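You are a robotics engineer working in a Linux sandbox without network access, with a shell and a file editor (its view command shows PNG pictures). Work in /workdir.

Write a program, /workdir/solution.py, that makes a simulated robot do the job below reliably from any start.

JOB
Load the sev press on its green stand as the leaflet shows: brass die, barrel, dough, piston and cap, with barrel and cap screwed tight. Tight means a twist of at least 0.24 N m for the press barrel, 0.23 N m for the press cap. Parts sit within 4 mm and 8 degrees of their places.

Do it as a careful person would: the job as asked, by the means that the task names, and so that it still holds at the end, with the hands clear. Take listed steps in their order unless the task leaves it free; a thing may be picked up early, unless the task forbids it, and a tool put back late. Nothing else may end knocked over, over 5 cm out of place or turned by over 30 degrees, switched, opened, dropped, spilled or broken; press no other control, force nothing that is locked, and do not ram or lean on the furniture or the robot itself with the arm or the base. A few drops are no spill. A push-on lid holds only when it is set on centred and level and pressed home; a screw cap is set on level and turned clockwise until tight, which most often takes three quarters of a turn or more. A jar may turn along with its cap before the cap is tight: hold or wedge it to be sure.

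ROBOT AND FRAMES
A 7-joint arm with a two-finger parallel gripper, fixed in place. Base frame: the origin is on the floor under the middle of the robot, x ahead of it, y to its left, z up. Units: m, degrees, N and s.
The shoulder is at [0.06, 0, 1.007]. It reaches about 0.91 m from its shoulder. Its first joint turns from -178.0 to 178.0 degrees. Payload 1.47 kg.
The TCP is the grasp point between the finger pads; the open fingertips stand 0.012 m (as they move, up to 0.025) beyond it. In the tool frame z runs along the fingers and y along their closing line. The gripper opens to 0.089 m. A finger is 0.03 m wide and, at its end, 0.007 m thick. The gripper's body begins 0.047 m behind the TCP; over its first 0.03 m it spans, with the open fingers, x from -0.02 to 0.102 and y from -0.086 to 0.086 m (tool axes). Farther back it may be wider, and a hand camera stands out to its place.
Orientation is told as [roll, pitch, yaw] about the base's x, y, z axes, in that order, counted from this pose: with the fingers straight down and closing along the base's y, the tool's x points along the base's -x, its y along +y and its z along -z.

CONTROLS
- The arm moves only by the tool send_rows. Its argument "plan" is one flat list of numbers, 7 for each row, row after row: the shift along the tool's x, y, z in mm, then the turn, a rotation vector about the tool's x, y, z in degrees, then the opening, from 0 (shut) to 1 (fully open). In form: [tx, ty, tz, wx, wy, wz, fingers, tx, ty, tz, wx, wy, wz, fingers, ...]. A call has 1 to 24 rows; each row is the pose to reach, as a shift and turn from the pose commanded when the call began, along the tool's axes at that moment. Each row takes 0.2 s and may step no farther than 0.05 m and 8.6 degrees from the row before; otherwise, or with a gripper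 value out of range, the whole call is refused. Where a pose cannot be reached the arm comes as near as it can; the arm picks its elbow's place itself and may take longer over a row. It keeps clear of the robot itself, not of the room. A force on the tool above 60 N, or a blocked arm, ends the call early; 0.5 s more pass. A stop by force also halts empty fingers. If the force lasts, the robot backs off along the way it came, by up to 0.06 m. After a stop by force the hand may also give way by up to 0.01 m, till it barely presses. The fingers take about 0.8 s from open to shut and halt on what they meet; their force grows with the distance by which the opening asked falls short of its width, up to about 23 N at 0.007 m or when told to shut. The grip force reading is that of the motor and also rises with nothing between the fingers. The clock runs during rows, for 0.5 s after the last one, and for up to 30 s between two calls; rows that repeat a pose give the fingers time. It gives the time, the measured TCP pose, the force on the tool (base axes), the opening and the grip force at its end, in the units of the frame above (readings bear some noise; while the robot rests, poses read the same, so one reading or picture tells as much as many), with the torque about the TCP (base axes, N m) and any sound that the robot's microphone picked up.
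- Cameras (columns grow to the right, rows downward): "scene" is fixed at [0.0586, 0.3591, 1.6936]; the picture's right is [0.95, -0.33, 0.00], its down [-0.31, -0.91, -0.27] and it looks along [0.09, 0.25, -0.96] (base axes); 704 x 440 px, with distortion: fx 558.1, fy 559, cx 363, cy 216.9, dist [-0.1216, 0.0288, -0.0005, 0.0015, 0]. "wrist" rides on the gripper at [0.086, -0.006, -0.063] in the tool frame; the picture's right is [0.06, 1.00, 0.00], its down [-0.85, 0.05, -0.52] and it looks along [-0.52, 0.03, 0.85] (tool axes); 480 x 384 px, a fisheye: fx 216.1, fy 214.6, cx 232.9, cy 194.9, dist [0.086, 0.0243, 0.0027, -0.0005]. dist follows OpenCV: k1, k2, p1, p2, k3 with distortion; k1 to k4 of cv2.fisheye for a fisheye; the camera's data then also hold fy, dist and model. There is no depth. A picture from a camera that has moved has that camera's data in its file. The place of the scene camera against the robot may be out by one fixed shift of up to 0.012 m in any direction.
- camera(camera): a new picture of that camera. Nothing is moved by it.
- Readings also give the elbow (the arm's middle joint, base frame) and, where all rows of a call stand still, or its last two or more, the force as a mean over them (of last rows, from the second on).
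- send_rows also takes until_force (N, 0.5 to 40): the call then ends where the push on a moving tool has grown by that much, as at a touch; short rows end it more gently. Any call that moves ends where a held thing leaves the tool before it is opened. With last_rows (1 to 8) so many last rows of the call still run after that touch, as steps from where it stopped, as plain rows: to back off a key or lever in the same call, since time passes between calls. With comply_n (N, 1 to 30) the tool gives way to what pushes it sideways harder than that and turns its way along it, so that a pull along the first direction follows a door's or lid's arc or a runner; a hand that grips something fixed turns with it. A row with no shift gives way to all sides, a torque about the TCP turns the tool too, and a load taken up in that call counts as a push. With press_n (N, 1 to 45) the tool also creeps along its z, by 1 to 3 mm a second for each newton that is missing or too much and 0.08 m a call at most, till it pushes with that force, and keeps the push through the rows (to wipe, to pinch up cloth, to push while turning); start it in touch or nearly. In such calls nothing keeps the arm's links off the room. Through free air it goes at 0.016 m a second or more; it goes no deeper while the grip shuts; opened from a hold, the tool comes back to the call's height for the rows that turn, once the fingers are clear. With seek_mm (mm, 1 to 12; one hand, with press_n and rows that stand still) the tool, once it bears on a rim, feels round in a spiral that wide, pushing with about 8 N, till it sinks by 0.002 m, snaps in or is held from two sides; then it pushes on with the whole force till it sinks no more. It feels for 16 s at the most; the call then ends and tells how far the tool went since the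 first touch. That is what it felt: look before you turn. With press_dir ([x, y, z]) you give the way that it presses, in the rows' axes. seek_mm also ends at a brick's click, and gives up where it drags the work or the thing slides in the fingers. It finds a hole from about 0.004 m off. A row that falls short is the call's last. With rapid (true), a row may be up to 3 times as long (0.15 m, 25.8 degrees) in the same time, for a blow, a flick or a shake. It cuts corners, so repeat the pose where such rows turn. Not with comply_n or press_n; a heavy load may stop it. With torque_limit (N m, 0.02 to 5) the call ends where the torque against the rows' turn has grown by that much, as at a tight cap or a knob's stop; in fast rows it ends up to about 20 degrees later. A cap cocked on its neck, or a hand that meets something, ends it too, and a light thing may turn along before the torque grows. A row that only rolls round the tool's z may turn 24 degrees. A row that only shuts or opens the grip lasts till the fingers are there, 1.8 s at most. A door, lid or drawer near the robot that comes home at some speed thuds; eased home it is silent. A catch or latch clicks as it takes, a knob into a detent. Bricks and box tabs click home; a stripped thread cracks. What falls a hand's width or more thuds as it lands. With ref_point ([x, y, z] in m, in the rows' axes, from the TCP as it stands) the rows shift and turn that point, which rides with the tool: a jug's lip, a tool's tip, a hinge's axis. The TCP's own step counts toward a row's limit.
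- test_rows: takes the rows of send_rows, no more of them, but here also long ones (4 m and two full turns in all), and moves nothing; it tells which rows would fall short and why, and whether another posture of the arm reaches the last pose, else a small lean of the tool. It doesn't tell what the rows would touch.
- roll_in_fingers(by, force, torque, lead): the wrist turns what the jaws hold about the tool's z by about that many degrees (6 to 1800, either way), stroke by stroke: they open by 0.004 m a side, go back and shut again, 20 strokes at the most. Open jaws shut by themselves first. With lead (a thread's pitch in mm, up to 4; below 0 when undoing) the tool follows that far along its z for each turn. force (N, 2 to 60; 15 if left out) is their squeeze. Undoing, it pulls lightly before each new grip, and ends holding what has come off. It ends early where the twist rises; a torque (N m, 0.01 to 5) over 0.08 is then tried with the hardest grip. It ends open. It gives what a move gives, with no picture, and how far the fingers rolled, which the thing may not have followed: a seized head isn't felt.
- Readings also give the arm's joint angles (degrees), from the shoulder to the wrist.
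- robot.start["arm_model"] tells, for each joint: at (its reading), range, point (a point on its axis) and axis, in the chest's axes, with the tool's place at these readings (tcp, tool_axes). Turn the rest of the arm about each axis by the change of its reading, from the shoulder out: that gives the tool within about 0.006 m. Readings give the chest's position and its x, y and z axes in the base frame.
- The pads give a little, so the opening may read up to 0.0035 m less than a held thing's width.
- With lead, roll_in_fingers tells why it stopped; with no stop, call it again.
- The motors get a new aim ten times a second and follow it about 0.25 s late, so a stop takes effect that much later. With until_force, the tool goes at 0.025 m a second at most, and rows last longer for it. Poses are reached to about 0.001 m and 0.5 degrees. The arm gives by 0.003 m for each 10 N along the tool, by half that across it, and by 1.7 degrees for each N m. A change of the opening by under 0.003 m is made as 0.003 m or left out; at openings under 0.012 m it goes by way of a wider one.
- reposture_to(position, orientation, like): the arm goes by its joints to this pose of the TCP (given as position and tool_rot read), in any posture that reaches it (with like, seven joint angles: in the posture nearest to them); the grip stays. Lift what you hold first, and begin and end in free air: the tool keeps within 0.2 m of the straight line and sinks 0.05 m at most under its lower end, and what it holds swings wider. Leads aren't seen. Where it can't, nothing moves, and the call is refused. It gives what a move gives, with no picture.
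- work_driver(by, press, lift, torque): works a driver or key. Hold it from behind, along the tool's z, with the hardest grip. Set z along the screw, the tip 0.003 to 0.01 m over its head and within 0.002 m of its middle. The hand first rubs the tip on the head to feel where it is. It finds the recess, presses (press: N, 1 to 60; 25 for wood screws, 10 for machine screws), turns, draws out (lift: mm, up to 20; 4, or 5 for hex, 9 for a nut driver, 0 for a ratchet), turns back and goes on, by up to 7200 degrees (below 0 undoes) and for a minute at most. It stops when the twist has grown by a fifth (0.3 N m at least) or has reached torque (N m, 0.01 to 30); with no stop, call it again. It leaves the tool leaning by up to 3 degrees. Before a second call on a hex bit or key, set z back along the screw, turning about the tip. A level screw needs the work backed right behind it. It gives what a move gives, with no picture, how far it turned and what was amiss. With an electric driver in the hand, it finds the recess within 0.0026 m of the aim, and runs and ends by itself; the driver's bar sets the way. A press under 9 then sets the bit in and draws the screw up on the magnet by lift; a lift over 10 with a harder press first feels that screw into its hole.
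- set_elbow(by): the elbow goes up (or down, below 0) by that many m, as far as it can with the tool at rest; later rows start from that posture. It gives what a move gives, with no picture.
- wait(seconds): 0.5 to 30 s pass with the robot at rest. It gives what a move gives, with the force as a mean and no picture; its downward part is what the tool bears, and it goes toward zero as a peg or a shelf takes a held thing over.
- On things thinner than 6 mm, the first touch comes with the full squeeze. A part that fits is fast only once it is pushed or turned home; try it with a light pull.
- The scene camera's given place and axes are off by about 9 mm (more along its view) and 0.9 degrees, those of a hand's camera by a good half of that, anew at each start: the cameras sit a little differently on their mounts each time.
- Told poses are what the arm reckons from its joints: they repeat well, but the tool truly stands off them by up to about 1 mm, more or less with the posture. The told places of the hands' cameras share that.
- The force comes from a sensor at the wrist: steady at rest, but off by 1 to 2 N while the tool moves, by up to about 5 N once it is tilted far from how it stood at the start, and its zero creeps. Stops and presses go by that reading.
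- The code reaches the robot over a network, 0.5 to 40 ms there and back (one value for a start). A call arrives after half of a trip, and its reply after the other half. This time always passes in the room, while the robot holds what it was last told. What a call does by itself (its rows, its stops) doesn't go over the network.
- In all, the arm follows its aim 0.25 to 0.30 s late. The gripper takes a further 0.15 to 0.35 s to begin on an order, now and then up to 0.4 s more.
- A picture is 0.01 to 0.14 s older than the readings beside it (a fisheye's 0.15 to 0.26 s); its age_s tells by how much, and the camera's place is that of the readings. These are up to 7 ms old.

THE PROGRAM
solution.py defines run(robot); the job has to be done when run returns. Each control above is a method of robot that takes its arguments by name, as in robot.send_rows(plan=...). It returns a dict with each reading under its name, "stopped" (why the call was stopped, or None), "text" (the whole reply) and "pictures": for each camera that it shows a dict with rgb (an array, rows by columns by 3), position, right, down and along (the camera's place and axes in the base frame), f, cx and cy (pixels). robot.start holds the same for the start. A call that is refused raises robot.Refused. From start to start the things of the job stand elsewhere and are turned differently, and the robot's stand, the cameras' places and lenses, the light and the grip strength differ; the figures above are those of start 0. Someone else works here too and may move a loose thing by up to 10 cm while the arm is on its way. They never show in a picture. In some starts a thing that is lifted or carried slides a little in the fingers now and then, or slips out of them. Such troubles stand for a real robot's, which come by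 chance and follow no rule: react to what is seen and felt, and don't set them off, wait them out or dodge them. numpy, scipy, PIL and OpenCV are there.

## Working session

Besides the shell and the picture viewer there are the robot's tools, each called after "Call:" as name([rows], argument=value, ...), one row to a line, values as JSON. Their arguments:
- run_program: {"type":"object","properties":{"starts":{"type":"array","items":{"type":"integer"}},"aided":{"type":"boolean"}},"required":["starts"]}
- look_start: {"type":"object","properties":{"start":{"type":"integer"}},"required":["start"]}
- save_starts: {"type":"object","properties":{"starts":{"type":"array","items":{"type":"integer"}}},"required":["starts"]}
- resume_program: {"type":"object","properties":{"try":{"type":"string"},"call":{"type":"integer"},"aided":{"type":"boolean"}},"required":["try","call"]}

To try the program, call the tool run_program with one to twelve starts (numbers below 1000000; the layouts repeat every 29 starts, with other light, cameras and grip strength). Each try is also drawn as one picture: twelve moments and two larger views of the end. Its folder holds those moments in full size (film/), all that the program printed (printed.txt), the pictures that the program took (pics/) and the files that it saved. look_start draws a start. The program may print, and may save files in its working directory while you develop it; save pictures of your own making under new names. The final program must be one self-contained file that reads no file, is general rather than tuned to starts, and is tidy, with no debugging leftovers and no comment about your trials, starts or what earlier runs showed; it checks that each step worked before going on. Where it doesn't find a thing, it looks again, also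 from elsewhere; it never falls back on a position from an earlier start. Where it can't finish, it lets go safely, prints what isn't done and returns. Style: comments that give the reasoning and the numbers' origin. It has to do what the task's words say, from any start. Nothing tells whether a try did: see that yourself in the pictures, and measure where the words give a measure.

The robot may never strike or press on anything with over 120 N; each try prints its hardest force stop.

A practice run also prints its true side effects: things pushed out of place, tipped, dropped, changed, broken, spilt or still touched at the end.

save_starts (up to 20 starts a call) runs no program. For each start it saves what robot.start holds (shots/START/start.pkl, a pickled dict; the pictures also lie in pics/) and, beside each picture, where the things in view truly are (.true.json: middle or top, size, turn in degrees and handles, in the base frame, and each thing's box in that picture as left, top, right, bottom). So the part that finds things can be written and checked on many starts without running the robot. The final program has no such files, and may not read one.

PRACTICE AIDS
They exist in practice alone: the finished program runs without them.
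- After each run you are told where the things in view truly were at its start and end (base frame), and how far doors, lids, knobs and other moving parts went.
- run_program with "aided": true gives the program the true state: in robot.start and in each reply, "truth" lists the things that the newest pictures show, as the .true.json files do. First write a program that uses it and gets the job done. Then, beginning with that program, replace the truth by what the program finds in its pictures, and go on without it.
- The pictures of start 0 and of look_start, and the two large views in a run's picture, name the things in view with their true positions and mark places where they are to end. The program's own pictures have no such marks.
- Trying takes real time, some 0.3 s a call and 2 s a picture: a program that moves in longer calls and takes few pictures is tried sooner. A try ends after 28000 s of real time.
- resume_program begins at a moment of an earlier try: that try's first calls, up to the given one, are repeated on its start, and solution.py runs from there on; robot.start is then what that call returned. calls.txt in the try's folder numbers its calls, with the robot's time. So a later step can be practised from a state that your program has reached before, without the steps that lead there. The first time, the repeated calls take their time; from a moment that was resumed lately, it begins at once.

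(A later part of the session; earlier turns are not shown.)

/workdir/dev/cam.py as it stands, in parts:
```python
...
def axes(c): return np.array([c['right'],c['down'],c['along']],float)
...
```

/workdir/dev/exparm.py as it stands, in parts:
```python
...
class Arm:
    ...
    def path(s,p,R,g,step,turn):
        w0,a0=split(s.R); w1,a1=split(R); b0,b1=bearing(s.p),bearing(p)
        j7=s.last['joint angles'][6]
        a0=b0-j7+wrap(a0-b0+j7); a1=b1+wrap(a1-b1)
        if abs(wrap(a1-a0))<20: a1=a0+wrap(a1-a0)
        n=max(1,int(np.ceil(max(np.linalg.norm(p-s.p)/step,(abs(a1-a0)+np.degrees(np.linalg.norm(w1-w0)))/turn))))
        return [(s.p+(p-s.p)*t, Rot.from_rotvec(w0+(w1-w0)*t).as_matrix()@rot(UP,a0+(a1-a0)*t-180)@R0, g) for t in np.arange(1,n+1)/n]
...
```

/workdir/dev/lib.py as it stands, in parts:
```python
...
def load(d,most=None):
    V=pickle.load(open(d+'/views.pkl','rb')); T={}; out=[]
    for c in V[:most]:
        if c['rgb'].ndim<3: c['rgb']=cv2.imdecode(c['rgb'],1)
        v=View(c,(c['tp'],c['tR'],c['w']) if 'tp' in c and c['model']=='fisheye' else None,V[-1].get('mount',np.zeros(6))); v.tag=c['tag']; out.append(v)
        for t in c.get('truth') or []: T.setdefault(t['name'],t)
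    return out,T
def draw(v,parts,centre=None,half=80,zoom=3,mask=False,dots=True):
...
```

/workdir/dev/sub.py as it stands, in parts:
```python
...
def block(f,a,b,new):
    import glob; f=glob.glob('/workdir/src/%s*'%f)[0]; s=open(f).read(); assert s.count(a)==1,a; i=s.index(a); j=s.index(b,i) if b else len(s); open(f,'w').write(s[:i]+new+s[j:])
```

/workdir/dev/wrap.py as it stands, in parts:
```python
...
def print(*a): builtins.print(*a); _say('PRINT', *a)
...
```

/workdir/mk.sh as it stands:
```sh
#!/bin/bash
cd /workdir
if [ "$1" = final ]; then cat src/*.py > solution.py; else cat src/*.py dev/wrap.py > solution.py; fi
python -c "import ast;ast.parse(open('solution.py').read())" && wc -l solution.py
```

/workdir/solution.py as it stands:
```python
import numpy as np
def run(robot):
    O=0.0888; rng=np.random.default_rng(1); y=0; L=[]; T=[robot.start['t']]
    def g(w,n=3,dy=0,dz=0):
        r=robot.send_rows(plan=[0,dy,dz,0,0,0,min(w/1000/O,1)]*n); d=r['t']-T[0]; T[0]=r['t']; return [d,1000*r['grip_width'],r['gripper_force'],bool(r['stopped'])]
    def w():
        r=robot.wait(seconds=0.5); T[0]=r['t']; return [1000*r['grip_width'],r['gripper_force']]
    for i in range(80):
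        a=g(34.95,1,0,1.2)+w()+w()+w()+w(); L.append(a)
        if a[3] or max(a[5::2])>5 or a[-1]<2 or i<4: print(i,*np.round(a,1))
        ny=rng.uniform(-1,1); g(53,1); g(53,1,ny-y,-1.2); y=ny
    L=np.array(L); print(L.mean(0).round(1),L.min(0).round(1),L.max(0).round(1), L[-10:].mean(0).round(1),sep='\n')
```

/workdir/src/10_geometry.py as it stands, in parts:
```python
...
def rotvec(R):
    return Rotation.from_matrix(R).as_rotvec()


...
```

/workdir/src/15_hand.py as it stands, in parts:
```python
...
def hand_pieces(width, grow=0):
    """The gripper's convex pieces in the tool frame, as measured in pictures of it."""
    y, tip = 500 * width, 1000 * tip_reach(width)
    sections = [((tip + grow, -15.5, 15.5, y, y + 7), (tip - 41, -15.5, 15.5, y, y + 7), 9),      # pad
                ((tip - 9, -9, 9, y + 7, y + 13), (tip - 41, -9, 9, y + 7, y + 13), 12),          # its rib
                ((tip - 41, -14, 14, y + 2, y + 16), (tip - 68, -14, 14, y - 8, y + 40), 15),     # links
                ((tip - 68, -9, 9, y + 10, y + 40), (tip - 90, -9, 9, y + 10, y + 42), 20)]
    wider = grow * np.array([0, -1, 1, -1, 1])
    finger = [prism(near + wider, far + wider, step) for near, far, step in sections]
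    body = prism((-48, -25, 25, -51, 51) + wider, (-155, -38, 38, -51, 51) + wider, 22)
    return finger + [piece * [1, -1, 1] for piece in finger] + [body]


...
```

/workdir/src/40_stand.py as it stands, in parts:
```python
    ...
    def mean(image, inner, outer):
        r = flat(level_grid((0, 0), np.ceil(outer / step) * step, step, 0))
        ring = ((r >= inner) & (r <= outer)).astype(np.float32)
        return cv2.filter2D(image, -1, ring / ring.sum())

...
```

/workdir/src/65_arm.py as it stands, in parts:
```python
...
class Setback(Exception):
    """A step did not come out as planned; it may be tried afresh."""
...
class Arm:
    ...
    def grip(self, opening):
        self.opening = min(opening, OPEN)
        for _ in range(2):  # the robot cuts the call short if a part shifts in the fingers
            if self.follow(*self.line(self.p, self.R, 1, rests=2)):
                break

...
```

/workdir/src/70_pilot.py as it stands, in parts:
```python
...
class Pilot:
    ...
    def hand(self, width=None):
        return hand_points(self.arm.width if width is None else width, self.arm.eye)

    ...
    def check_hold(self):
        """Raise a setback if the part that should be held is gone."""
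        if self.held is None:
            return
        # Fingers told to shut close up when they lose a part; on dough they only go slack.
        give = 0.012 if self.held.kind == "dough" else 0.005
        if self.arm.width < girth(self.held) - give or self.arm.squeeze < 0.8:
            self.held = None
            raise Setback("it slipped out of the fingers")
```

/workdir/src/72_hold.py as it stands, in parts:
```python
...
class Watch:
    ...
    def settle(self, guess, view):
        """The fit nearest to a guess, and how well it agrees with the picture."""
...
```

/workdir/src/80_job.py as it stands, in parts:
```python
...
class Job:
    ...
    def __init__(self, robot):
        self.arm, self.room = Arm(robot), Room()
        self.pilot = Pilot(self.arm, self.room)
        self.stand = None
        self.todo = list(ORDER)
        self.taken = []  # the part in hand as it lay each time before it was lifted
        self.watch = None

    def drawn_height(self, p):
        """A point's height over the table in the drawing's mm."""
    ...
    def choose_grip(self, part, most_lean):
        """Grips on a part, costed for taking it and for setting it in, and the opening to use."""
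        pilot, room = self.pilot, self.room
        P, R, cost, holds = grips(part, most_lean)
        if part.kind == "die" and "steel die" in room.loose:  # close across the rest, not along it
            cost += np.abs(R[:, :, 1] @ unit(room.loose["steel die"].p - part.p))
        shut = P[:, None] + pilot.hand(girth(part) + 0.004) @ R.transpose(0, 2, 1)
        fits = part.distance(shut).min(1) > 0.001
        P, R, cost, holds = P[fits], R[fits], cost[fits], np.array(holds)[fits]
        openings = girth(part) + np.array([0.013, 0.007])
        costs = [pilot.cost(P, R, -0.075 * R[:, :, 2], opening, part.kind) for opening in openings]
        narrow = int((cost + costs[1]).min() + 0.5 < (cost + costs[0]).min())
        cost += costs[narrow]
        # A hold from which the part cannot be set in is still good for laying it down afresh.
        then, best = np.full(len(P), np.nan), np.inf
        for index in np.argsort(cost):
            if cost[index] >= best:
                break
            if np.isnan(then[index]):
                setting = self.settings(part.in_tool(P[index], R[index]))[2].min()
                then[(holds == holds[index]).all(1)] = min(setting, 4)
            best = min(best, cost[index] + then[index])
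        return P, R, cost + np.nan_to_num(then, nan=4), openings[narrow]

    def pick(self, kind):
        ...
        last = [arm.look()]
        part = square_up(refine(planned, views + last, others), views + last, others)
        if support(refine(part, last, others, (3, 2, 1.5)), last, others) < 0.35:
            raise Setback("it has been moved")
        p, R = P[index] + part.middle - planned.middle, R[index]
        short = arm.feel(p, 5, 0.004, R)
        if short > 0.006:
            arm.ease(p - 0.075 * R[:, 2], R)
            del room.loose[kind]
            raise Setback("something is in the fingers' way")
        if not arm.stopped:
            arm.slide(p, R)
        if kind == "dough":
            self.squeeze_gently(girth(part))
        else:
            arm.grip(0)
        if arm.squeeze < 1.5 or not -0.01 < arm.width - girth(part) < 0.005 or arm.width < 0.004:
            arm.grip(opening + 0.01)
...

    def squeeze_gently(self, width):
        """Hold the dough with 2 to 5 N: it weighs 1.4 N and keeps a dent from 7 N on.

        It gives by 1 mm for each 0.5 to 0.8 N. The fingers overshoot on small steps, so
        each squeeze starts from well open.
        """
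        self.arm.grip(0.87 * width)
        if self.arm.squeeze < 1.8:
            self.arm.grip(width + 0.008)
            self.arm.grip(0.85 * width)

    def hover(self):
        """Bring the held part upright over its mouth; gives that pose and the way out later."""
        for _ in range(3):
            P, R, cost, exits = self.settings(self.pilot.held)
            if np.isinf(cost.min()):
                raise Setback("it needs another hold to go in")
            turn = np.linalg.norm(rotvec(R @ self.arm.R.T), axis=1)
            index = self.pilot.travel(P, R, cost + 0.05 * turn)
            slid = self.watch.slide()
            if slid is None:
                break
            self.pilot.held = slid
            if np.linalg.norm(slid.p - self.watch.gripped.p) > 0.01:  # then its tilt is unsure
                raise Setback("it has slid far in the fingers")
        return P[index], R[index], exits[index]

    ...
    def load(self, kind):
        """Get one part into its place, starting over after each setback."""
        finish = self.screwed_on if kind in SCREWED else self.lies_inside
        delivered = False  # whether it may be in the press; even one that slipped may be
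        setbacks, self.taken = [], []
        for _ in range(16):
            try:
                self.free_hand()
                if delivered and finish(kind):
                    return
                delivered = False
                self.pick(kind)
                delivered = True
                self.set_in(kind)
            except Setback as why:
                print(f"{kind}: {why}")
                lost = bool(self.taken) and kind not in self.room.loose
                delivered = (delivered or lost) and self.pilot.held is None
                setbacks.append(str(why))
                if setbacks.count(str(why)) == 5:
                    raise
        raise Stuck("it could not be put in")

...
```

Call:
resume_program(try="048_start86", call=219, aided=true)

```text
start 86: the program ran to its end; ended at 975 s after 560 calls; force stops 0; side effects: sev dough broken; picture: runs/058_start86/film.png
truly, at the start (base frame, m): brass sev die middle [0.039, 0.708, 0.768], turned 74.0 degrees; gram flour dough middle [0.14, 0.574, 0.779], turned -120.0 degrees; press piston middle [0.415, 0.571, 0.762], turned 101.0 degrees; press barrel middle [0.13, 0.661, 0.772], turned 124.0 degrees; press cap middle [0.066, 0.536, 0.765], turned -142.0 degrees; dough saucer middle [0.202, 0.508, 0.751], turned 25.0 degrees
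truly, at the end (base frame, m): gram flour dough middle [0.141, 0.579, 0.779], turned -114.0 degrees; press piston middle [0.415, 0.571, 0.762], turned 101.0 degrees; press barrel middle [0.224, 0.65, 0.866], turned -97.0 degrees; press cap middle [0.066, 0.536, 0.765], turned -142.0 degrees; dough saucer middle [0.202, 0.508, 0.751], turned 25.0 degrees; steel gathiya die middle [-0.007, 0.625, 0.768], turned 63.0 degrees; die rest middle [0.014, 0.665, 0.757], turned -27.0 degrees; leaflet middle [0.256, 0.856, 0.88], turned -28.0 degrees; peanut chikki bar middle [-0.116, 0.815, 0.756], turned -13.0 degrees
truly, parts that move: teal mailer right inner wall turns from 90 (shut) to 0 (open) degrees: 0 at the start, 0 to 0 on the way, 0 at the end
.6 34.7 1.7
29 1.3 35.3 1.2 0.0 35.3 1.6 35.3 1.4 35.3 1.8 35.3 1.5
31 1.2 35.7 2.5 0.0 35.7 1.6 35.3 1.6 35.7 1.6 35.3 1.5
32 1.3 34.7 2.2 0.0 34.7 2.0 34.7 2.4 34.7 2.2 34.7 1.9
34 1.3 34.7 1.5 0.0 34.7 1.5 34.7 2.0 34.7 1.6 34.7 1.6
35 1.3 35.3 1.1 0.0 35.3 1.3 35.3 1.8 35.3 1.4 35.3 1.2
36 1.2 34.7 2.2 0.0 34.7 2.1 34.7 2.1 34.7 2.0 34.7 1.6
37 1.3 35.3 1.7 0.0 35.3 0.9 35.3 1.8 35.3 1.7 35.3 1.5
39 1.2 35.3 1.9 0.0 35.3 1.5 35.3 1.1 35.3 1.9 35.3 1.2
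41 1.3 35.3 1.5 0.0 35.3 1.4 35.3 1.4 35.3 1.3 35.3 1.5
42 1.2 35.3 3.0 0.0 34.7 2.2 34.7 1.7 34.7 1.4 34.7 1.8
43 1.3 35.3 2.0 0.0 35.3 1.2 35.3 1.8 35.3 1.6 35.3 1.1
45 1.3 35.7 2.3 0.0 35.3 0.9 35.3 1.5 35.3 2.1 35.3 1.3
47 1.3 35.3 1.3 0.0 35.3 1.6 35.3 2.0 35.3 1.0 35.3 1.1
48 1.2 34.7 1.7 0.0 34.7 1.7 34.7 1.8 34.7 2.2 34.7 1.7
49 1.3 35.3 1.1 0.0 35.3 1.7 35.3 1.5 35.3 1.0 35.3 1.9
50 1.3 34.7 2.7 0.0 34.7 2.3 34.7 2.3 34.7 2.0 34.7 1.7
51 1.2 35.3 1.3 0.0 35.3 1.7 35.3 1.4 35.3 1.2 35.3 1.1
52 1.3 34.7 1.6 0.0 34.7 1.9 34.7 1.4 34.7 1.7 34.7 1.7
53 1.2 35.3 1.6 0.0 35.3 1.3 35.3 1.5 35.3 1.5 35.3 1.2
55 1.3 35.3 1.4 0.0 35.3 1.3 35.3 1.3 35.3 0.8 35.3 1.4
56 1.2 34.7 1.9 0.0 34.7 2.1 34.7 2.2 34.7 1.7 34.7 1.7
57 1.3 35.3 1.7 0.0 35.3 1.4 35.3 1.0 35.3 1.6 35.3 1.2
59 1.2 35.3 1.2 0.0 35.3 1.8 35.3 1.2 35.3 1.8 35.3 1.5
60 1.3 34.7 2.6 0.0 34.7 2.5 34.7 2.2 34.7 1.7 34.7 1.7
61 1.2 35.3 2.2 0.0 35.3 1.6 35.3 1.4 35.3 2.1 35.3 1.8
63 1.3 35.3 1.8 0.0 35.3 1.3 35.3 1.2 35.3 1.7 35.3 1.8
65 1.3 35.3 1.3 0.0 35.3 1.7 35.3 0.9 35.3 1.2 35.3 1.6
66 1.3 34.7 2.2 0.0 34.7 2.0 34.7 1.3 34.7 1.5 34.7 1.9
67 1.2 35.3 1.6 0.0 35.3 0.9 35.3 1.8 35.3 1.3 35.3 1.5
68 1.3 34.7 2.2 0.0 34.7 1.9 34.7 2.0 34.7 1.4 34.7 1.8
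69 1.3 35.3 1.9 0.0 35.3 1.4 35.3 1.6 35.3 1.5 35.3 1.7
70 1.2 34.7 2.6 0.0 34.7 1.9 34.7 1.3 34.7 2.2 34.7 1.6
71 1.3 35.3 1.6 0.0 35.3 1.6 35.3 0.9 35.3 1.4 35.3 1.8
72 1.3 34.7 2.4 0.0 34.7 2.0 34.7 2.3 34.7 1.8 34.7 1.9
73 1.2 35.3 2.1 0.0 35.3 1.1 35.3 1.2 35.3 1.6 35.3 1.9
74 1.3 34.7 2.5 0.0 34.7 2.1 34.7 2.6 34.7 1.8 34.7 1.8
75 1.2 35.3 1.7 0.0 35.3 1.8 35.3 1.5 35.3 1.7 35.3 1.0
77 1.3 35.3 1.5 0.0 35.3 1.4 35.3 1.5 35.3 1.6 35.3 1.1
78 1.2 34.7 2.2 0.0 34.7 1.9 34.7 2.1 34.7 2.5 34.7 1.8
79 1.3 35.3 1.7 0.0 35.3 1.3 35.3 1.1 35.3 1.3 35.3 1.3
[ 1.3 35.   2.3  0.  35.1  1.8 35.   1.8 35.   1.8 35.   1.8]
[ 1.2 31.1  1.1  0.  34.7  0.7 34.7  0.9 34.7  0.8 34.7  0.9]
[ 1.4 35.7 16.8  0.  37.1  6.1 35.7  6.2 35.7  6.  35.7  5.8]
[ 1.3 35.   2.   0.  35.   1.7 35.   1.7 35.   1.8 35.   1.6]
```

```bash
cd /workdir && head -12 runs/058_start86/printed.txt; for r in 049 050 051 052 053 054; do echo == $r; tail -n +3 runs/${r}_start86/solution.py | cut -c1-200 | tail -6; head -c 900 runs/${r}_start86/printed.txt; done
```

```text
0 1.2 33.9 7.5 0.0 35.7 4.3 35.7 4.2 35.7 4.1 35.7 4.9
1 1.3 34.7 6.8 0.0 34.7 6.1 34.7 6.2 34.7 6.0 34.7 5.8
2 1.4 31.1 16.8 0.0 37.1 0.7 34.7 2.5 34.7 2.1 34.7 2.2
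3 1.3 35.7 2.2 0.0 35.7 2.4 35.7 1.6 35.7 1.9 35.7 1.5
5 1.3 35.7 1.2 0.0 35.7 1.9 35.7 1.6 35.7 1.4 35.7 1.5
6 1.3 34.7 2.7 0.0 34.7 1.5 34.7 2.2 34.7 1.1 34.7 1.7
7 1.3 35.3 1.5 0.0 35.3 1.2 35.3 1.2 35.3 1.4 35.3 1.6
9 1.2 35.3 1.5 0.0 35.3 1.0 35.3 1.5 35.3 1.7 35.3 1.8
13 1.3 35.3 1.8 0.0 35.3 1.3 35.3 1.4 35.3 2.0 35.3 1.5
14 1.3 34.7 2.3 0.0 34.7 2.2 34.7 2.3 34.7 2.3 34.7 1.9
15 1.2 35.3 1.7 0.0 35.3 1.4 35.3 0.9 35.3 1.5 35.3 1.5
16 1.3 34.7 2.0 0.0 34.7 2.5 34.7 1.7 34.7 1.9 34.7 1.9
== 049
0.0357 2.0
== 050
0.0528 0.1
== 051
    def g(w,n=3):
        r=robot.send_rows(plan=[0,0,0,0,0,0,min(w/O,1)]*n); print(round(w,4),r['t'],r['grip_width'],r['gripper_force'],r['wrist_force'],r['position'],(r['stopped'] or '')[:50]); return r
    print(robot.start['position'])
    r=g(0.034953225940500925)
    print({k:v for k,v in r.items() if k not in ('pictures','text','truth','joint angles','chest axes','elbow','chest position')})
    for i in range(3): r=robot.wait(seconds=0.5); print(r["grip_width"], r["gripper_force"])
[0.1408, 0.5714, 0.817]
0.035 399.1 0.0374 0.1 [0.7, -0.5, -0.4] [0.1409, 0.5713, 0.8169] stopped in row 3: the held thing left the tool; th
{'stopped': 'stopped in row 3: the held thing left the tool; the commanded pose is now the measured one', 't': 399.1, 'position': [0.1409, 0.5713, 0.8169], 'tool_rot': [0.2, 9.8, -87.8], 'wrist_force': [0.7, -0.5, -0.4], 'mean force': [0.59, -0.62, 0.22], 'torque': [0.08, 0.1, 0.01], 'grip_width': 0.0374, 'gripper_force': 0.1, "joints allow a turn about the tool's z of": [210.0, -200.0], 'stopped in row 3': 'the held thing left the tool; the commanded pose is now the measured one'}
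0.0311 0.0
0.0357 2.1
0.0357 1.5
== 052
        L=[]
        for i in range(n): L.append(show(robot.camera(camera='wrist'))); time.sleep(dt)
        print(' '.join(L))
    t0=robot.start['t']
    g(0.034953225940500925); poll(25)
    g(0.053); g(0.033,1,1.0); poll(30)
ask 0.035 2.20:37.4/0.1 stopped in row 3: the held thing left th
Traceback (most recent call last):
  File "solution.py", line 12, in run
    g(0.034953225940500925); poll(25)
                             ~~~~^^^^
  File "solution.py", line 9, in poll
    for i in range(n): L.append(show(robot.camera(camera='wrist'))); time.sleep(dt)
                                ~~~~^^^^^^^^^^^^^^^^^^^^^^^^^^^^^^
  File "solution.py", line 4, in show
    def show(r): return '%.2f:%.1f/%.1f'%(r['t']-t0,1000*r['grip_width'],r['gripper_force'])
                                          ~^^^^^
KeyError: 't'
== 053
        r=robot.send_rows(plan=[0,0,dz,0,0,0,min(w/O,1)]*n); print('ask',round(w,4),show(r),(r['stopped'] or '')[:40]); return r
    def poll(n):
        print(' '.join(show(robot.wait(seconds=0.5)) for i in range(n)))
    t0=robot.start['t']
    g(0.034953225940500925,1,1.0); poll(8)
    print(list(robot.camera(camera='wrist')), robot.test_rows(plan=[0,0,0,0,0,0,0.5]))
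ask 0.035 1.40:33.6/21.5 
2.40:37.4/1.7 3.40:43.7/0.1 4.40:35.7/1.9 5.40:35.7/2.0 6.40:35.7/1.6 7.40:35.7/2.4 8.40:35.7/1.9 9.40:35.7/1.6
['stopped', 'text', 'taken', 'truth', 'pictures'] {'stopped': None, 'text': 'every row is in reach', 'every row is in reach': '', 'truth': [{'name': 'gram flour dough', 'centre': [0.141, 0.575, 0.779], 'size': [0.041, 0.04, 0.063], 'yaw': -119.0, 'tilt': 0, 'foot_top_z': [0.748, 0.81]}, {'name': 'press piston', 'centre': [0.415, 0.571, 0.762], 'size': [0.042, 0.042, 0.03], 'yaw': 101.0, 'tilt': 0, 'foot_top_z': [0.747, 0.777]}, {'name': 'press barrel', 'centre': [0.224, 0.65, 0.866], 'size': [0.05, 0.05, 0.095], 'yaw': -97.0, 'tilt': 0, 'foot_top_z': [0.818, 0.913]}, {'name': 'press cap', 'centre': [0.066, 0.536, 0.765], 'size': [0.067, 0.057, 0.091], 'yaw': -142.0, 'tilt': 106, 'foot_top_z': [0.725, 0.805]}, {'name': 'dough saucer', 'centre': [0.202, == 054
    O=0.0888; T=[robot.start['t']]
    def show(r): d=r['t']-T[0]; T[0]=r['t']; return '%.1fs %.1f/%.1f%s'%(d,1000*r['grip_width'],r['gripper_force'],'!' if r['stopped'] else '')
    def g(w,n=3): return show(robot.send_rows(plan=[0,0,0,0,0,0,min(w/O,1)]*n))
    for w in np.arange(40,32.9,-0.5):
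        g(0.053); print(w, g(w/1000), *[show(robot.wait(seconds=0.5))[5:] for i in range(4)])
40.0 1.5s 39.9/0.4 39.9/0.6 39.9/0.3 39.9/0.1 39.9/0.1
39.5 2.0s 39.5/0.4 39.5/0.2 39.5/0.9 39.5/0.1 39.5/0.2
39.0 1.8s 38.5/1.7 38.5/1.2 38.5/1.6 38.5/1.4 38.5/2.0
38.5 1.5s 38.8/1.1 38.8/0.8 38.8/1.1 38.8/1.1 38.8/1.3
38.0 1.5s 38.5/1.5 38.5/1.3 38.5/1.4 38.5/1.0 38.5/0.5
37.5 1.7s 38.1/1.5 38.1/2.4 38.1/1.6 38.1/2.3 38.1/1.8
37.0 1.7s 37.4/1.8 37.4/2.3 37.4/1.4 37.4/1.6 37.4/2.0
36.5 2.0s 37.4/0.8! 37.4/1.4 37.4/1.2 37.4/0.7 37.4/1.4
36.0 2.1s 36.7/1.3! 36.7/1.2 36.7/1.3 36.7/1.0 36.7/1.0
35.5 1.6s 35.7/2.3 35.7/2.6 35.7/2.0 35.7/2.2 35.7/2.2
35.0 2.3s 35.7/0.8! 35.7/1.7 35.7/1.5 35.7/1.6 35.7/1.6
34.5 1.5s 34.3/2.8 34.3/2.0 34.3/2.2 34.3/1.8 34.3/1.8
34.0 2.0s 35.7/0.5! 29.7/14.2 34.7/2.1 34.7/1.7 34.7/1.0
33.5 2.0s 34.7/4.4! 33.9/1.9 33.9/1.7 33.9/2.3 33.9/2.5
33.0 1.6s 33.6/2.7 33.6/2.5 33.6/2.5 33.6/2.4 33.6/1.9
```

```bash
cd /workdir && cat > solution.py <<'E'
import numpy as np
def run(robot):
    O=0.0888; rng=np.random.default_rng(2); y=0; L=[]
    def g(w,n=3,dy=0,dz=0):
        r=robot.send_rows(plan=[0,dy,dz,0,0,0,min(w/1000/O,1)]*n); return [1000*r['grip_width'],r['gripper_force'],bool(r['stopped'])]
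    def w():
        r=robot.wait(seconds=0.5); return [1000*r['grip_width'],r['gripper_force']]
    for i in range(120):
        a=g(37.0+rng.uniform(-.2,.2))+w(); L.append(a)
        if a[2] or max(a[1],a[4])>4 or i<3: print(i,*np.round(a,1))
        g(53,1); ny=rng.uniform(-1,1); g(53+rng.uniform(-1,1),1,ny-y); y=ny
    L=np.array(L); print(L.mean(0).round(1),L.min(0).round(1),L.max(0).round(1), L[:,4].reshape(-1,10).mean(1).round(1),sep='\n')
E
```

```text
(no output)
```

Call:
resume_program(try="048_start86", call=219, aided=true)

```text
start 86: the program ran to its end; ended at 954 s after 480 calls; force stops 0; side effects: none; picture: runs/059_start86/film.png
truly, at the start (base frame, m): brass sev die middle [0.039, 0.708, 0.768], turned 74.0 degrees; gram flour dough middle [0.14, 0.574, 0.779], turned -120.0 degrees; press piston middle [0.415, 0.571, 0.762], turned 101.0 degrees; press barrel middle [0.13, 0.661, 0.772], turned 124.0 degrees; press cap middle [0.066, 0.536, 0.765], turned -142.0 degrees; dough saucer middle [0.202, 0.508, 0.751], turned 25.0 degrees
truly, at the end (base frame, m): gram flour dough middle [0.143, 0.594, 0.779], turned -114.0 degrees; press piston middle [0.415, 0.571, 0.762], turned 101.0 degrees; press barrel middle [0.224, 0.65, 0.866], turned -97.0 degrees; press cap middle [0.066, 0.536, 0.765], turned -142.0 degrees; dough saucer middle [0.202, 0.508, 0.751], turned 25.0 degrees; steel gathiya die middle [-0.007, 0.625, 0.768], turned 63.0 degrees; die rest middle [0.014, 0.665, 0.757], turned -27.0 degrees; leaflet middle [0.256, 0.856, 0.88], turned -28.0 degrees; peanut chikki bar middle [-0.116, 0.815, 0.756], turned -13.0 degrees
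truly, parts that move: teal mailer right inner wall turns from 90 (shut) to 0 (open) degrees: 0 at the start, 0 to 0 on the way, 0 at the end
0 38.1 1.9 1.0 37.4 1.2
1 37.1 1.2 0.0 37.1 1.3
2 36.7 1.5 0.0 36.7 2.2
4 38.1 0.8 1.0 37.4 0.9
7 37.4 0.6 1.0 37.4 0.6
8 37.1 0.1 1.0 37.1 0.6
9 37.1 0.6 1.0 37.1 1.1
10 37.1 0.0 1.0 37.1 0.7
11 37.4 0.5 1.0 37.1 0.9
12 37.1 0.1 1.0 37.1 0.5
13 37.1 0.2 1.0 37.1 0.7
14 37.1 0.0 1.0 37.1 0.7
15 37.1 0.5 1.0 37.1 0.3
16 37.1 0.3 1.0 37.1 0.8
17 37.1 0.5 1.0 37.1 0.8
18 37.1 0.3 1.0 37.1 1.2
19 37.1 0.2 1.0 37.1 1.0
20 37.1 0.9 1.0 37.1 1.0
21 37.4 0.8 1.0 37.1 0.7
22 37.1 0.3 1.0 37.1 0.8
23 37.1 0.2 1.0 37.1 0.7
24 37.1 0.9 1.0 37.1 1.0
25 37.1 0.4 1.0 37.1 0.5
26 37.1 0.5 1.0 37.1 0.7
27 37.1 0.4 1.0 37.1 0.7
33 37.1 0.4 1.0 37.1 1.3
34 37.1 0.3 1.0 37.1 0.7
35 37.1 0.3 1.0 37.1 1.3
36 37.1 0.6 1.0 37.1 0.7
37 37.1 0.6 1.0 37.4 1.2
38 37.1 0.7 1.0 37.1 0.5
40 36.7 0.1 1.0 37.1 0.7
[37.1  0.3  0.2 37.1  0.4]
[36.  0.  0. 36.  0.]
[38.1  2.3  1.  37.4  2.5]
[1.2 0.8 0.8 1.1 0.4 0.  0.1 0.  0.1 0.1 0.1 0. ]
```

```bash
cd /workdir && cat > solution.py <<'E'
import numpy as np, time
def run(robot):
    O=0.0888
    def d(r):
        t=[t for t in r['truth'] if 'flour' in t['name']][0]; return '%s %s %s'%((1000*np.array(t['centre'])).round().astype(int),(1000*np.array(t['size'])).round().astype(int),t['tilt'])
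    print(d(robot.camera(camera='wrist')))
    r=robot.send_rows(plan=[0,0,1,0,0,0,0.034953/O]); print(r['t'],r['grip_width'],r['gripper_force']); last=''
    for i in range(60):
        s=d(robot.test_rows(plan=[0,0,0,0,0,0,0.5])); time.sleep(0.03)
        if s!=last: print(i,s); last=s
    r=robot.wait(seconds=0.5); print(r['t'],r['grip_width'],r['gripper_force'],d(r))
E
```

```text
(no output)
```

Call:
resume_program(try="048_start86", call=219, aided=true)

```text
start 86: the program ran to its end; ended at 401 s after 63 calls; force stops 0; side effects: sev dough is still touched; picture: runs/060_start86/film.png
truly, at the start (base frame, m): brass sev die middle [0.039, 0.708, 0.768], turned 74.0 degrees; gram flour dough middle [0.14, 0.574, 0.779], turned -120.0 degrees; press piston middle [0.415, 0.571, 0.762], turned 101.0 degrees; press barrel middle [0.13, 0.661, 0.772], turned 124.0 degrees; press cap middle [0.066, 0.536, 0.765], turned -142.0 degrees; dough saucer middle [0.202, 0.508, 0.751], turned 25.0 degrees
truly, at the end (base frame, m): gram flour dough middle [0.141, 0.574, 0.779], turned -120.0 degrees; press piston middle [0.415, 0.571, 0.762], turned 101.0 degrees; press barrel middle [0.224, 0.65, 0.866], turned -97.0 degrees; press cap middle [0.066, 0.536, 0.765], turned -142.0 degrees; dough saucer middle [0.202, 0.508, 0.751], turned 25.0 degrees; steel gathiya die middle [-0.007, 0.625, 0.768], turned 63.0 degrees; die rest middle [0.014, 0.665, 0.757], turned -27.0 degrees; leaflet middle [0.256, 0.856, 0.88], turned -28.0 degrees; peanut chikki bar middle [-0.116, 0.815, 0.756], turned -13.0 degrees; teal mailer right inner wall middle [-0.201, 0.856, 0.749], turned to 0.0 degrees (shut 90.0, open 0.0)
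truly, parts that move: teal mailer right inner wall turns from 90 (shut) to 0 (open) degrees: 0 at the start, 0 to 0 on the way, 0 at the end
[140 574 779] [41 40 63] 0
398.1 0.0339 6.8
0 [141 574 779] [41 40 63] 0
401.1 0.0357 4.2 [141 574 779] [41 40 63] 0
```

```bash
cd /workdir && cat > solution.py <<'E'
import numpy as np, os
def run(robot):
    O=0.0888; rng=np.random.default_rng(int.from_bytes(os.urandom(4),'big')); y=0; L=[]
    def g(w,n=3,dy=0,dz=0):
        r=robot.send_rows(plan=[0,dy,dz,0,0,0,min(w/1000/O,1)]*n); return [1000*r['grip_width'],r['gripper_force'],bool(r['stopped'])]
    def w():
        r=robot.wait(seconds=0.5); return [1000*r['grip_width'],r['gripper_force']]
    for i in range(20):
        a=g(36.4+rng.uniform(-.1,.1))+w(); L.append(a)
        if a[2] or max(a[1],a[4])>7: print(i,*np.round(a+w()+w()+w(),1)); break
        g(53,1); ny=rng.uniform(-1,1); g(53,1,ny-y); y=ny
    print(*['%.1f/%.1f'%tuple(a[3:5]) for a in L]); g(60)
E
```

```text
(no output)
```

Call:
resume_program(try="048_start86", call=219, aided=true)

```text
start 86: the program ran to its end; ended at 414 s after 14 calls; force stops 0; side effects: none; picture: runs/061_start86/film.png
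truly, at the start (base frame, m): brass sev die middle [0.039, 0.708, 0.768], turned 74.0 degrees; gram flour dough middle [0.14, 0.574, 0.779], turned -120.0 degrees; press piston middle [0.415, 0.571, 0.762], turned 101.0 degrees; press barrel middle [0.13, 0.661, 0.772], turned 124.0 degrees; press cap middle [0.066, 0.536, 0.765], turned -142.0 degrees; dough saucer middle [0.202, 0.508, 0.751], turned 25.0 degrees
truly, at the end (base frame, m): gram flour dough middle [0.141, 0.574, 0.779], turned -119.0 degrees; press piston middle [0.415, 0.571, 0.762], turned 101.0 degrees; press barrel middle [0.224, 0.65, 0.866], turned -97.0 degrees; press cap middle [0.066, 0.536, 0.765], turned -142.0 degrees; dough saucer middle [0.202, 0.508, 0.751], turned 25.0 degrees; steel gathiya die middle [-0.007, 0.625, 0.768], turned 63.0 degrees; die rest middle [0.014, 0.665, 0.757], turned -27.0 degrees; leaflet middle [0.256, 0.856, 0.88], turned -28.0 degrees; peanut chikki bar middle [-0.116, 0.815, 0.756], turned -13.0 degrees; teal mailer right inner wall middle [-0.201, 0.856, 0.749], turned to 0.0 degrees (shut 90.0, open 0.0)
truly, parts that move: teal mailer right inner wall turns from 90 (shut) to 0 (open) degrees: 0 at the start, 0 to 0 on the way, 0 at the end
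2 37.1 0.3 1.0 37.1 1.1 37.1 1.1 37.1 1.2 37.1 1.3
37.1/2.6 37.1/2.5 37.1/1.1
```

Call:
resume_program(try="048_start86", call=219, aided=true)

```text
start 86: the program ran to its end; ended at 414 s after 14 calls; force stops 0; side effects: none; picture: runs/062_start86/film.png
truly, at the start (base frame, m): brass sev die middle [0.039, 0.708, 0.768], turned 74.0 degrees; gram flour dough middle [0.14, 0.574, 0.779], turned -120.0 degrees; press piston middle [0.415, 0.571, 0.762], turned 101.0 degrees; press barrel middle [0.13, 0.661, 0.772], turned 124.0 degrees; press cap middle [0.066, 0.536, 0.765], turned -142.0 degrees; dough saucer middle [0.202, 0.508, 0.751], turned 25.0 degrees
truly, at the end (base frame, m): gram flour dough middle [0.14, 0.576, 0.779], turned -118.0 degrees; press piston middle [0.415, 0.571, 0.762], turned 101.0 degrees; press barrel middle [0.224, 0.65, 0.866], turned -97.0 degrees; press cap middle [0.066, 0.536, 0.765], turned -142.0 degrees; dough saucer middle [0.202, 0.508, 0.751], turned 25.0 degrees; steel gathiya die middle [-0.007, 0.625, 0.768], turned 63.0 degrees; die rest middle [0.014, 0.665, 0.757], turned -27.0 degrees; leaflet middle [0.256, 0.856, 0.88], turned -28.0 degrees; peanut chikki bar middle [-0.116, 0.815, 0.756], turned -13.0 degrees; teal mailer right inner wall middle [-0.201, 0.856, 0.749], turned to 0.0 degrees (shut 90.0, open 0.0)
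truly, parts that move: teal mailer right inner wall turns from 90 (shut) to 0 (open) degrees: 0 at the start, 0 to 0 on the way, 0 at the end
2 44.1 1.4 1.0 31.8 14.1 35.7 13.4 37.1 1.5 37.1 1.2
37.1/2.6 37.1/2.3 31.8/14.1
```

Call:
resume_program(try="048_start86", call=219, aided=true)

```text
start 86: the program ran to its end; ended at 410 s after 10 calls; force stops 0; side effects: none; picture: runs/063_start86/film.png
truly, at the start (base frame, m): brass sev die middle [0.039, 0.708, 0.768], turned 74.0 degrees; gram flour dough middle [0.14, 0.574, 0.779], turned -120.0 degrees; press piston middle [0.415, 0.571, 0.762], turned 101.0 degrees; press barrel middle [0.13, 0.661, 0.772], turned 124.0 degrees; press cap middle [0.066, 0.536, 0.765], turned -142.0 degrees; dough saucer middle [0.202, 0.508, 0.751], turned 25.0 degrees
truly, at the end (base frame, m): gram flour dough middle [0.141, 0.576, 0.779], turned -118.0 degrees; press piston middle [0.415, 0.571, 0.762], turned 101.0 degrees; press barrel middle [0.224, 0.65, 0.866], turned -97.0 degrees; press cap middle [0.066, 0.536, 0.765], turned -142.0 degrees; dough saucer middle [0.202, 0.508, 0.751], turned 25.0 degrees; steel gathiya die middle [-0.007, 0.625, 0.768], turned 63.0 degrees; die rest middle [0.014, 0.665, 0.757], turned -27.0 degrees; leaflet middle [0.256, 0.856, 0.88], turned -28.0 degrees; peanut chikki bar middle [-0.116, 0.815, 0.756], turned -13.0 degrees
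truly, parts that move: teal mailer right inner wall turns from 90 (shut) to 0 (open) degrees: 0 at the start, 0 to 0 on the way, 0 at the end
1 38.1 0.1 1.0 31.8 14.8 36.0 9.1 37.4 0.7 37.1 0.9
37.1/2.6 31.8/14.8
```

Call:
resume_program(try="048_start86", call=219, aided=true)

```text
start 86: the program ran to its end; ended at 410 s after 10 calls; force stops 0; side effects: none; picture: runs/064_start86/film.png
truly, at the start (base frame, m): brass sev die middle [0.039, 0.708, 0.768], turned 74.0 degrees; gram flour dough middle [0.14, 0.574, 0.779], turned -120.0 degrees; press piston middle [0.415, 0.571, 0.762], turned 101.0 degrees; press barrel middle [0.13, 0.661, 0.772], turned 124.0 degrees; press cap middle [0.066, 0.536, 0.765], turned -142.0 degrees; dough saucer middle [0.202, 0.508, 0.751], turned 25.0 degrees
truly, at the end (base frame, m): gram flour dough middle [0.141, 0.575, 0.779], turned -119.0 degrees; press piston middle [0.415, 0.571, 0.762], turned 101.0 degrees; press barrel middle [0.224, 0.65, 0.866], turned -97.0 degrees; press cap middle [0.066, 0.536, 0.765], turned -142.0 degrees; dough saucer middle [0.202, 0.508, 0.751], turned 25.0 degrees; steel gathiya die middle [-0.007, 0.625, 0.768], turned 63.0 degrees; die rest middle [0.014, 0.665, 0.757], turned -27.0 degrees; leaflet middle [0.256, 0.856, 0.88], turned -28.0 degrees; peanut chikki bar middle [-0.116, 0.815, 0.756], turned -13.0 degrees; teal mailer right inner wall middle [-0.201, 0.856, 0.749], turned to 0.0 degrees (shut 90.0, open 0.0)
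truly, parts that move: teal mailer right inner wall turns from 90 (shut) to 0 (open) degrees: 0 at the start, 0 to 0 on the way, 0 at the end
1 38.1 0.5 1.0 34.7 5.2 36.7 4.5 36.0 2.4 36.0 2.2
37.1/2.6 34.7/5.2
```

```bash
cd /workdir && for r in 03[5-9] 04[0-8]; do ls -d runs/${r}_* | wc -l; cat runs/${r}_*/printed.txt | grep -v done | grep -E "^(die|barrel|dough|piston|cap)" | sort | uniq -c | sort -rn | head -20; done; for d in runs/04[1-8]*; do [ -f $d/log.txt ] && grep -A12 "squeeze_gently" $d/log.txt | grep -B3 "dough: it slipped" | cut -c1-170 | sed "s|^|${d#runs/} |"; done | head -70
```

```text
21
      4 barrel: no clear way was found
      3 die: it slipped out of the fingers
      2 dough: the fingers missed it
      2 barrel: it slipped out of the fingers
      1 piston: the fingers missed it
      1 piston: it has been moved
      1 dough: it slipped out of the fingers
      1 barrel: it has been moved
54
     11 barrel: it needs another hold to go in
      9 piston: it slipped out of the fingers
      8 dough: it slipped out of the fingers
      6 cap: it slipped out of the fingers
      6 barrel: it has been moved
      5 piston: the fingers missed it
      5 die: it slipped out of the fingers
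      5 cap: something is in the fingers' way
      3 dough: the fingers missed it
      3 barrel: it slipped out of the fingers
      2 cap: the arm met something
      1 dough: it has slid far in the fingers
      1 cap: it has slid far in the fingers
      1 barrel: it has slid far in the fingers
048_start200 177  311     pick {'short': 0.001}
048_start200 177  311 pick w 0.0392 3.2 v25  0.61 0.62 
048_start200 179  312   stop row 5: the held thing left the tool; the commande  [0.5155, 0.25, 0.9387] F [-0.1, 0.1, 0.1] Tz -0.01 w 0.0376 0.0  
048_start200 179  312 PRINT dough: it slipped out of the fingers
048_start84 181  318     pick {'short': 0.001}
048_start84 181  318 pick w 0.0391 2.7 v25  0.63 0.67 
048_start84 183  320   stop row 7: the held thing left the tool; the commande  [0.5151, 0.2479, 0.9685] F [0.5, -0.5, -0.4] Tz -0.02 w 0.0381 0.1 {'heard': 'thud'} 
048_start84 183  320 PRINT dough: it slipped out of the fingers
048_start84 --
048_start84 225  390     pick {'short': 0.001}
048_start84 225  390 pick w 0.0387 3.2 v34  0.62 0.61 (10s)
048_start84 227  391   stop row 5: the held thing left the tool; the commande  [0.5235, 0.2534, 0.9267] F [0.4, 0.2, -0.1] Tz -0.01 w 0.0381 0.1  
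048_start84 227  391 PRINT dough: it slipped out of the fingers
048_start88 179  307     pick {'short': 0.001}
048_start88 179  307 pick w 0.0384 4.0 v25  0.60 0.60 
048_start88 181  311   stop row 16: the held thing left the tool; the command  [0.3297, 0.5884, 1.0027] F [0.1, -0.4, -0.6] Tz -0.01 w 0.0363 0.1 {'heard': 'thud'} 
048_start88 181  311 PRINT dough: it slipped out of the fingers
```

```bash
cd /workdir && rm -rf bak/src6 && cp -r src bak/src6 && python - <<'E'
import sys; sys.path.insert(0,'dev'); from sub import *
block('80','    def squeeze_gently(self, width):','    def hover(self):','''    def squeeze_gently(self, width):
        """Hold the dough with 2 to 4 N: it weighs 1.4 N and keeps a dent from 7 N on.

        It gives by 1 mm for each 0.5 to 0.8 N. The fingers may overshoot by some mm in it,
        so the lightest squeeze is tried first. They cannot make small steps, so each squeeze
        starts from well open, and it is given time to settle.
        """
        arm, wide = self.arm, self.arm.opening
        for share in (0.905, 0.875, 0.85):
            for opening in (wide, share * width, share * width):
                arm.grip(opening)
            if arm.squeeze > 1.5:
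                break

''')
sub('70','self.arm.squeeze < 0.8:','self.arm.squeeze < 0.45:')
sub('15','''    sections = [((tip + grow''','''    knee = 55 + 0.7 * y  # the outer link moves in by less than the pad does
    sections = [((tip + grow''')
sub('15','''(tip - 68, -14, 14, y - 8, y + 40), 15),     # links
                ((tip - 68, -9, 9, y + 10, y + 40), (tip - 90, -9, 9, y + 10, y + 42), 20)]''','''(tip - 68, -14, 14, y - 8, y + 32), 15),     # links
                ((tip - 52, -7, 7, y + 10, y + 27), (tip - 65, -7, 7, y + 10, knee), 15),
                ((tip - 72, -7, 7, y + 10, knee), (tip - 90, -7, 7, y + 10, y + 42), 20)]''')
E
sed -n 20,36p src/15_hand.py; cat > dev/t53.py <<'E'
from lib import *
run='048_start200'
Vs,T=load('runs/'+run,46)
ims=[draw(Vs[i],[],centre=Vs[i].p+0.1,half=0,zoom=1.6,mask=True,dots=False)[340:] for i in (1,12,24,34,39,44)]
cv2.imwrite('/workdir/pics/a.png',np.vstack([np.hstack(ims[k:k+2]) for k in range(0,len(ims),2)]))
E
python dev/t53.py; python dev/t50.py | grep gap
```

```text
    return np.stack([x0 + u * (x1 - x0), y0 + v * (y1 - y0), z], 1) / 1000


def hand_pieces(width, grow=0):
    """The gripper's convex pieces in the tool frame, as measured in pictures of it."""
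    y, tip = 500 * width, 1000 * tip_reach(width)
    knee = 55 + 0.7 * y  # the outer link moves in by less than the pad does
    sections = [((tip + grow, -15.5, 15.5, y, y + 7), (tip - 41, -15.5, 15.5, y, y + 7), 9),      # pad
                ((tip - 9, -9, 9, y + 7, y + 13), (tip - 41, -9, 9, y + 7, y + 13), 12),          # its rib
                ((tip - 41, -14, 14, y + 2, y + 16), (tip - 68, -14, 14, y - 8, y + 32), 15),     # links
                ((tip - 52, -7, 7, y + 10, y + 27), (tip - 65, -7, 7, y + 10, knee), 15),
                ((tip - 72, -7, 7, y + 10, knee), (tip - 90, -7, 7, y + 10, y + 42), 20)]
    wider = grow * np.array([0, -1, 1, -1, 1])
    finger = [prism(near + wider, far + wider, step) for near, far, step in sections]
    body = prism((-48, -25, 25, -51, 51) + wider, (-155, -38, 38, -51, 51) + wider, 22)
    return finger + [piece * [1, -1, 1] for piece in finger] + [body]

[0.4479 0.4903 0.7857] gap -0.6 hand pt [ -7.  63. -40.] rim pt [   6.   69. -134.] rim centre [  11.   95. -134.]
[0.447  0.4917 0.783 ] gap -1.7 hand pt [  7.  63. -40.] rim pt [  16.   70. -136.] rim centre [  12.   96. -136.]
```

```bash
cd /workdir && python - <<'E'
import sys; sys.path.insert(0,'dev'); from sub import *
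sub('15','knee = 55 + 0.7 * y','knee = 57 + 0.65 * y')
sub('15','''(tip - 68, -14, 14, y - 8, y + 32), 15),     # links
                ((tip - 52, -7, 7, y + 10, y + 27), (tip - 65, -7, 7, y + 10, knee), 15),
                ((tip - 72, -7, 7, y + 10, knee), (tip - 90, -7, 7, y + 10, y + 42), 20)]''','''(tip - 68, -13, 13, y - 8, knee), 15),       # links
                ((tip - 68, -9, 9, y + 10, knee), (tip - 90, -9, 9, y + 10, knee), 20)]''')
sub('80','''        self.watch = None

''','''        self.blocked = []  # tool poses that the hand could not get down to
        self.watch = None

''')
sub('80','''        shut = P[:, None] + pilot.hand(''','''        for p, axes in self.blocked:  # grips much like these come last
            turn = np.degrees(np.linalg.norm(rotvec(R @ axes.T), axis=1))
            cost += np.maximum(25 - turn, 0) / 5 * (np.linalg.norm(P - p, axis=1) < 0.03)
        shut = P[:, None] + pilot.hand(''')
sub('80','''            del room.loose[kind]
            raise Setback("something is in''','''            self.blocked.append((p, R))
            del room.loose[kind]
            raise Setback("something is in''')
sub('80','setbacks, self.taken = [], []','setbacks, self.taken, self.blocked = [], [], []')
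E
python dev/t53.py; python dev/t50.py | grep gap; ./mk.sh
```

```text
[0.4479 0.4903 0.7857] gap 1.7 hand pt [-13.  64. -43.] rim pt [  -1.   71. -135.] rim centre [  11.   95. -134.]
[0.447  0.4917 0.783 ] gap -0.6 hand pt [ -9.  64. -43.] rim pt [   3.   72. -137.] rim centre [  12.   96. -136.]
1900 solution.py
```

View /workdir/pics/a.png

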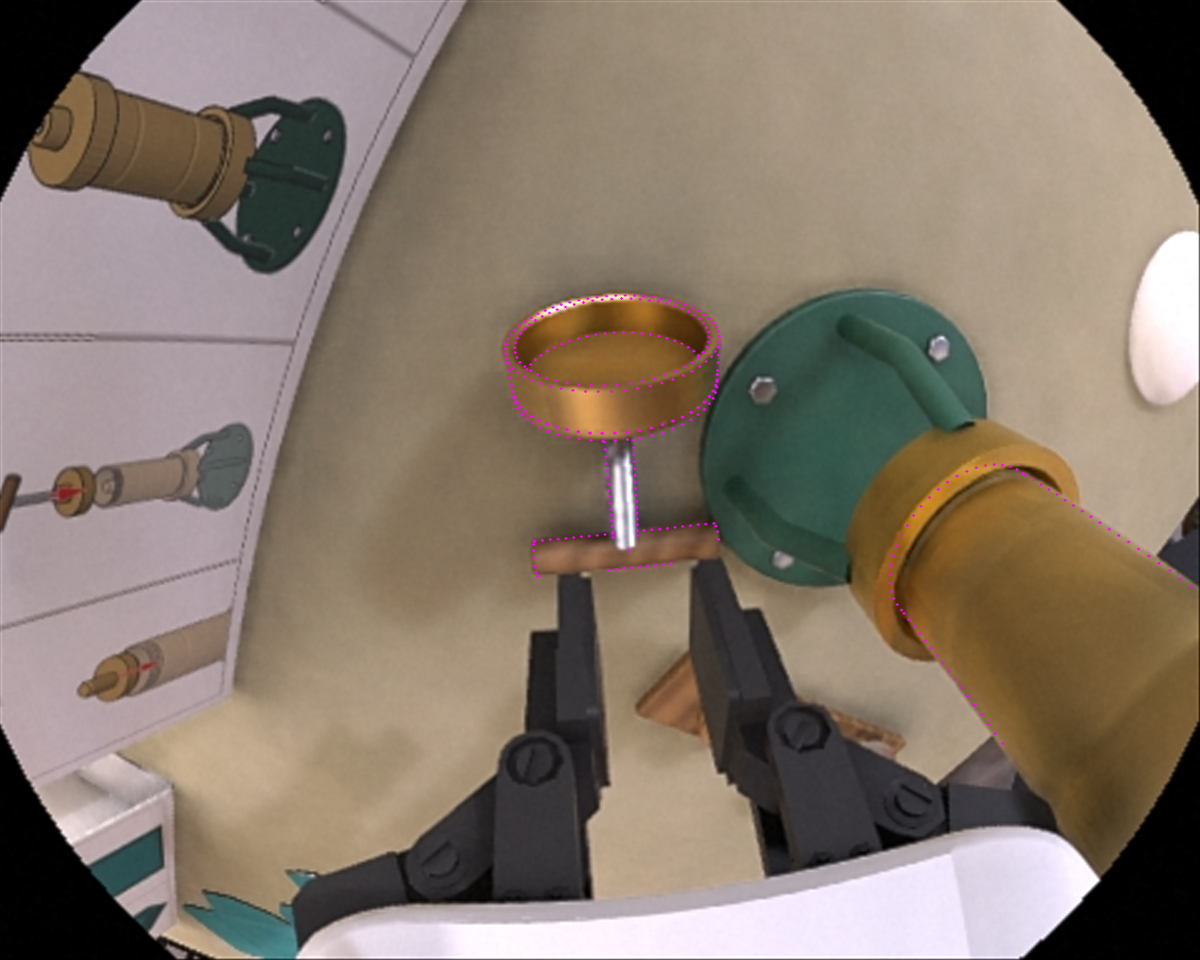

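```bash
cd /workdir && sed -i 's/tip - 68/tip - 65/g' src/15_hand.py && python dev/t50.py | grep gap; ./mk.sh
```

```text
[0.4479 0.4903 0.7857] gap -1.3 hand pt [-13.  64. -40.] rim pt [  -1.   71. -135.] rim centre [  11.   95. -134.]
[0.447  0.4917 0.783 ] gap -2.6 hand pt [  0.  64. -40.] rim pt [  12.   70. -136.] rim centre [  12.   96. -136.]
1900 solution.py
```

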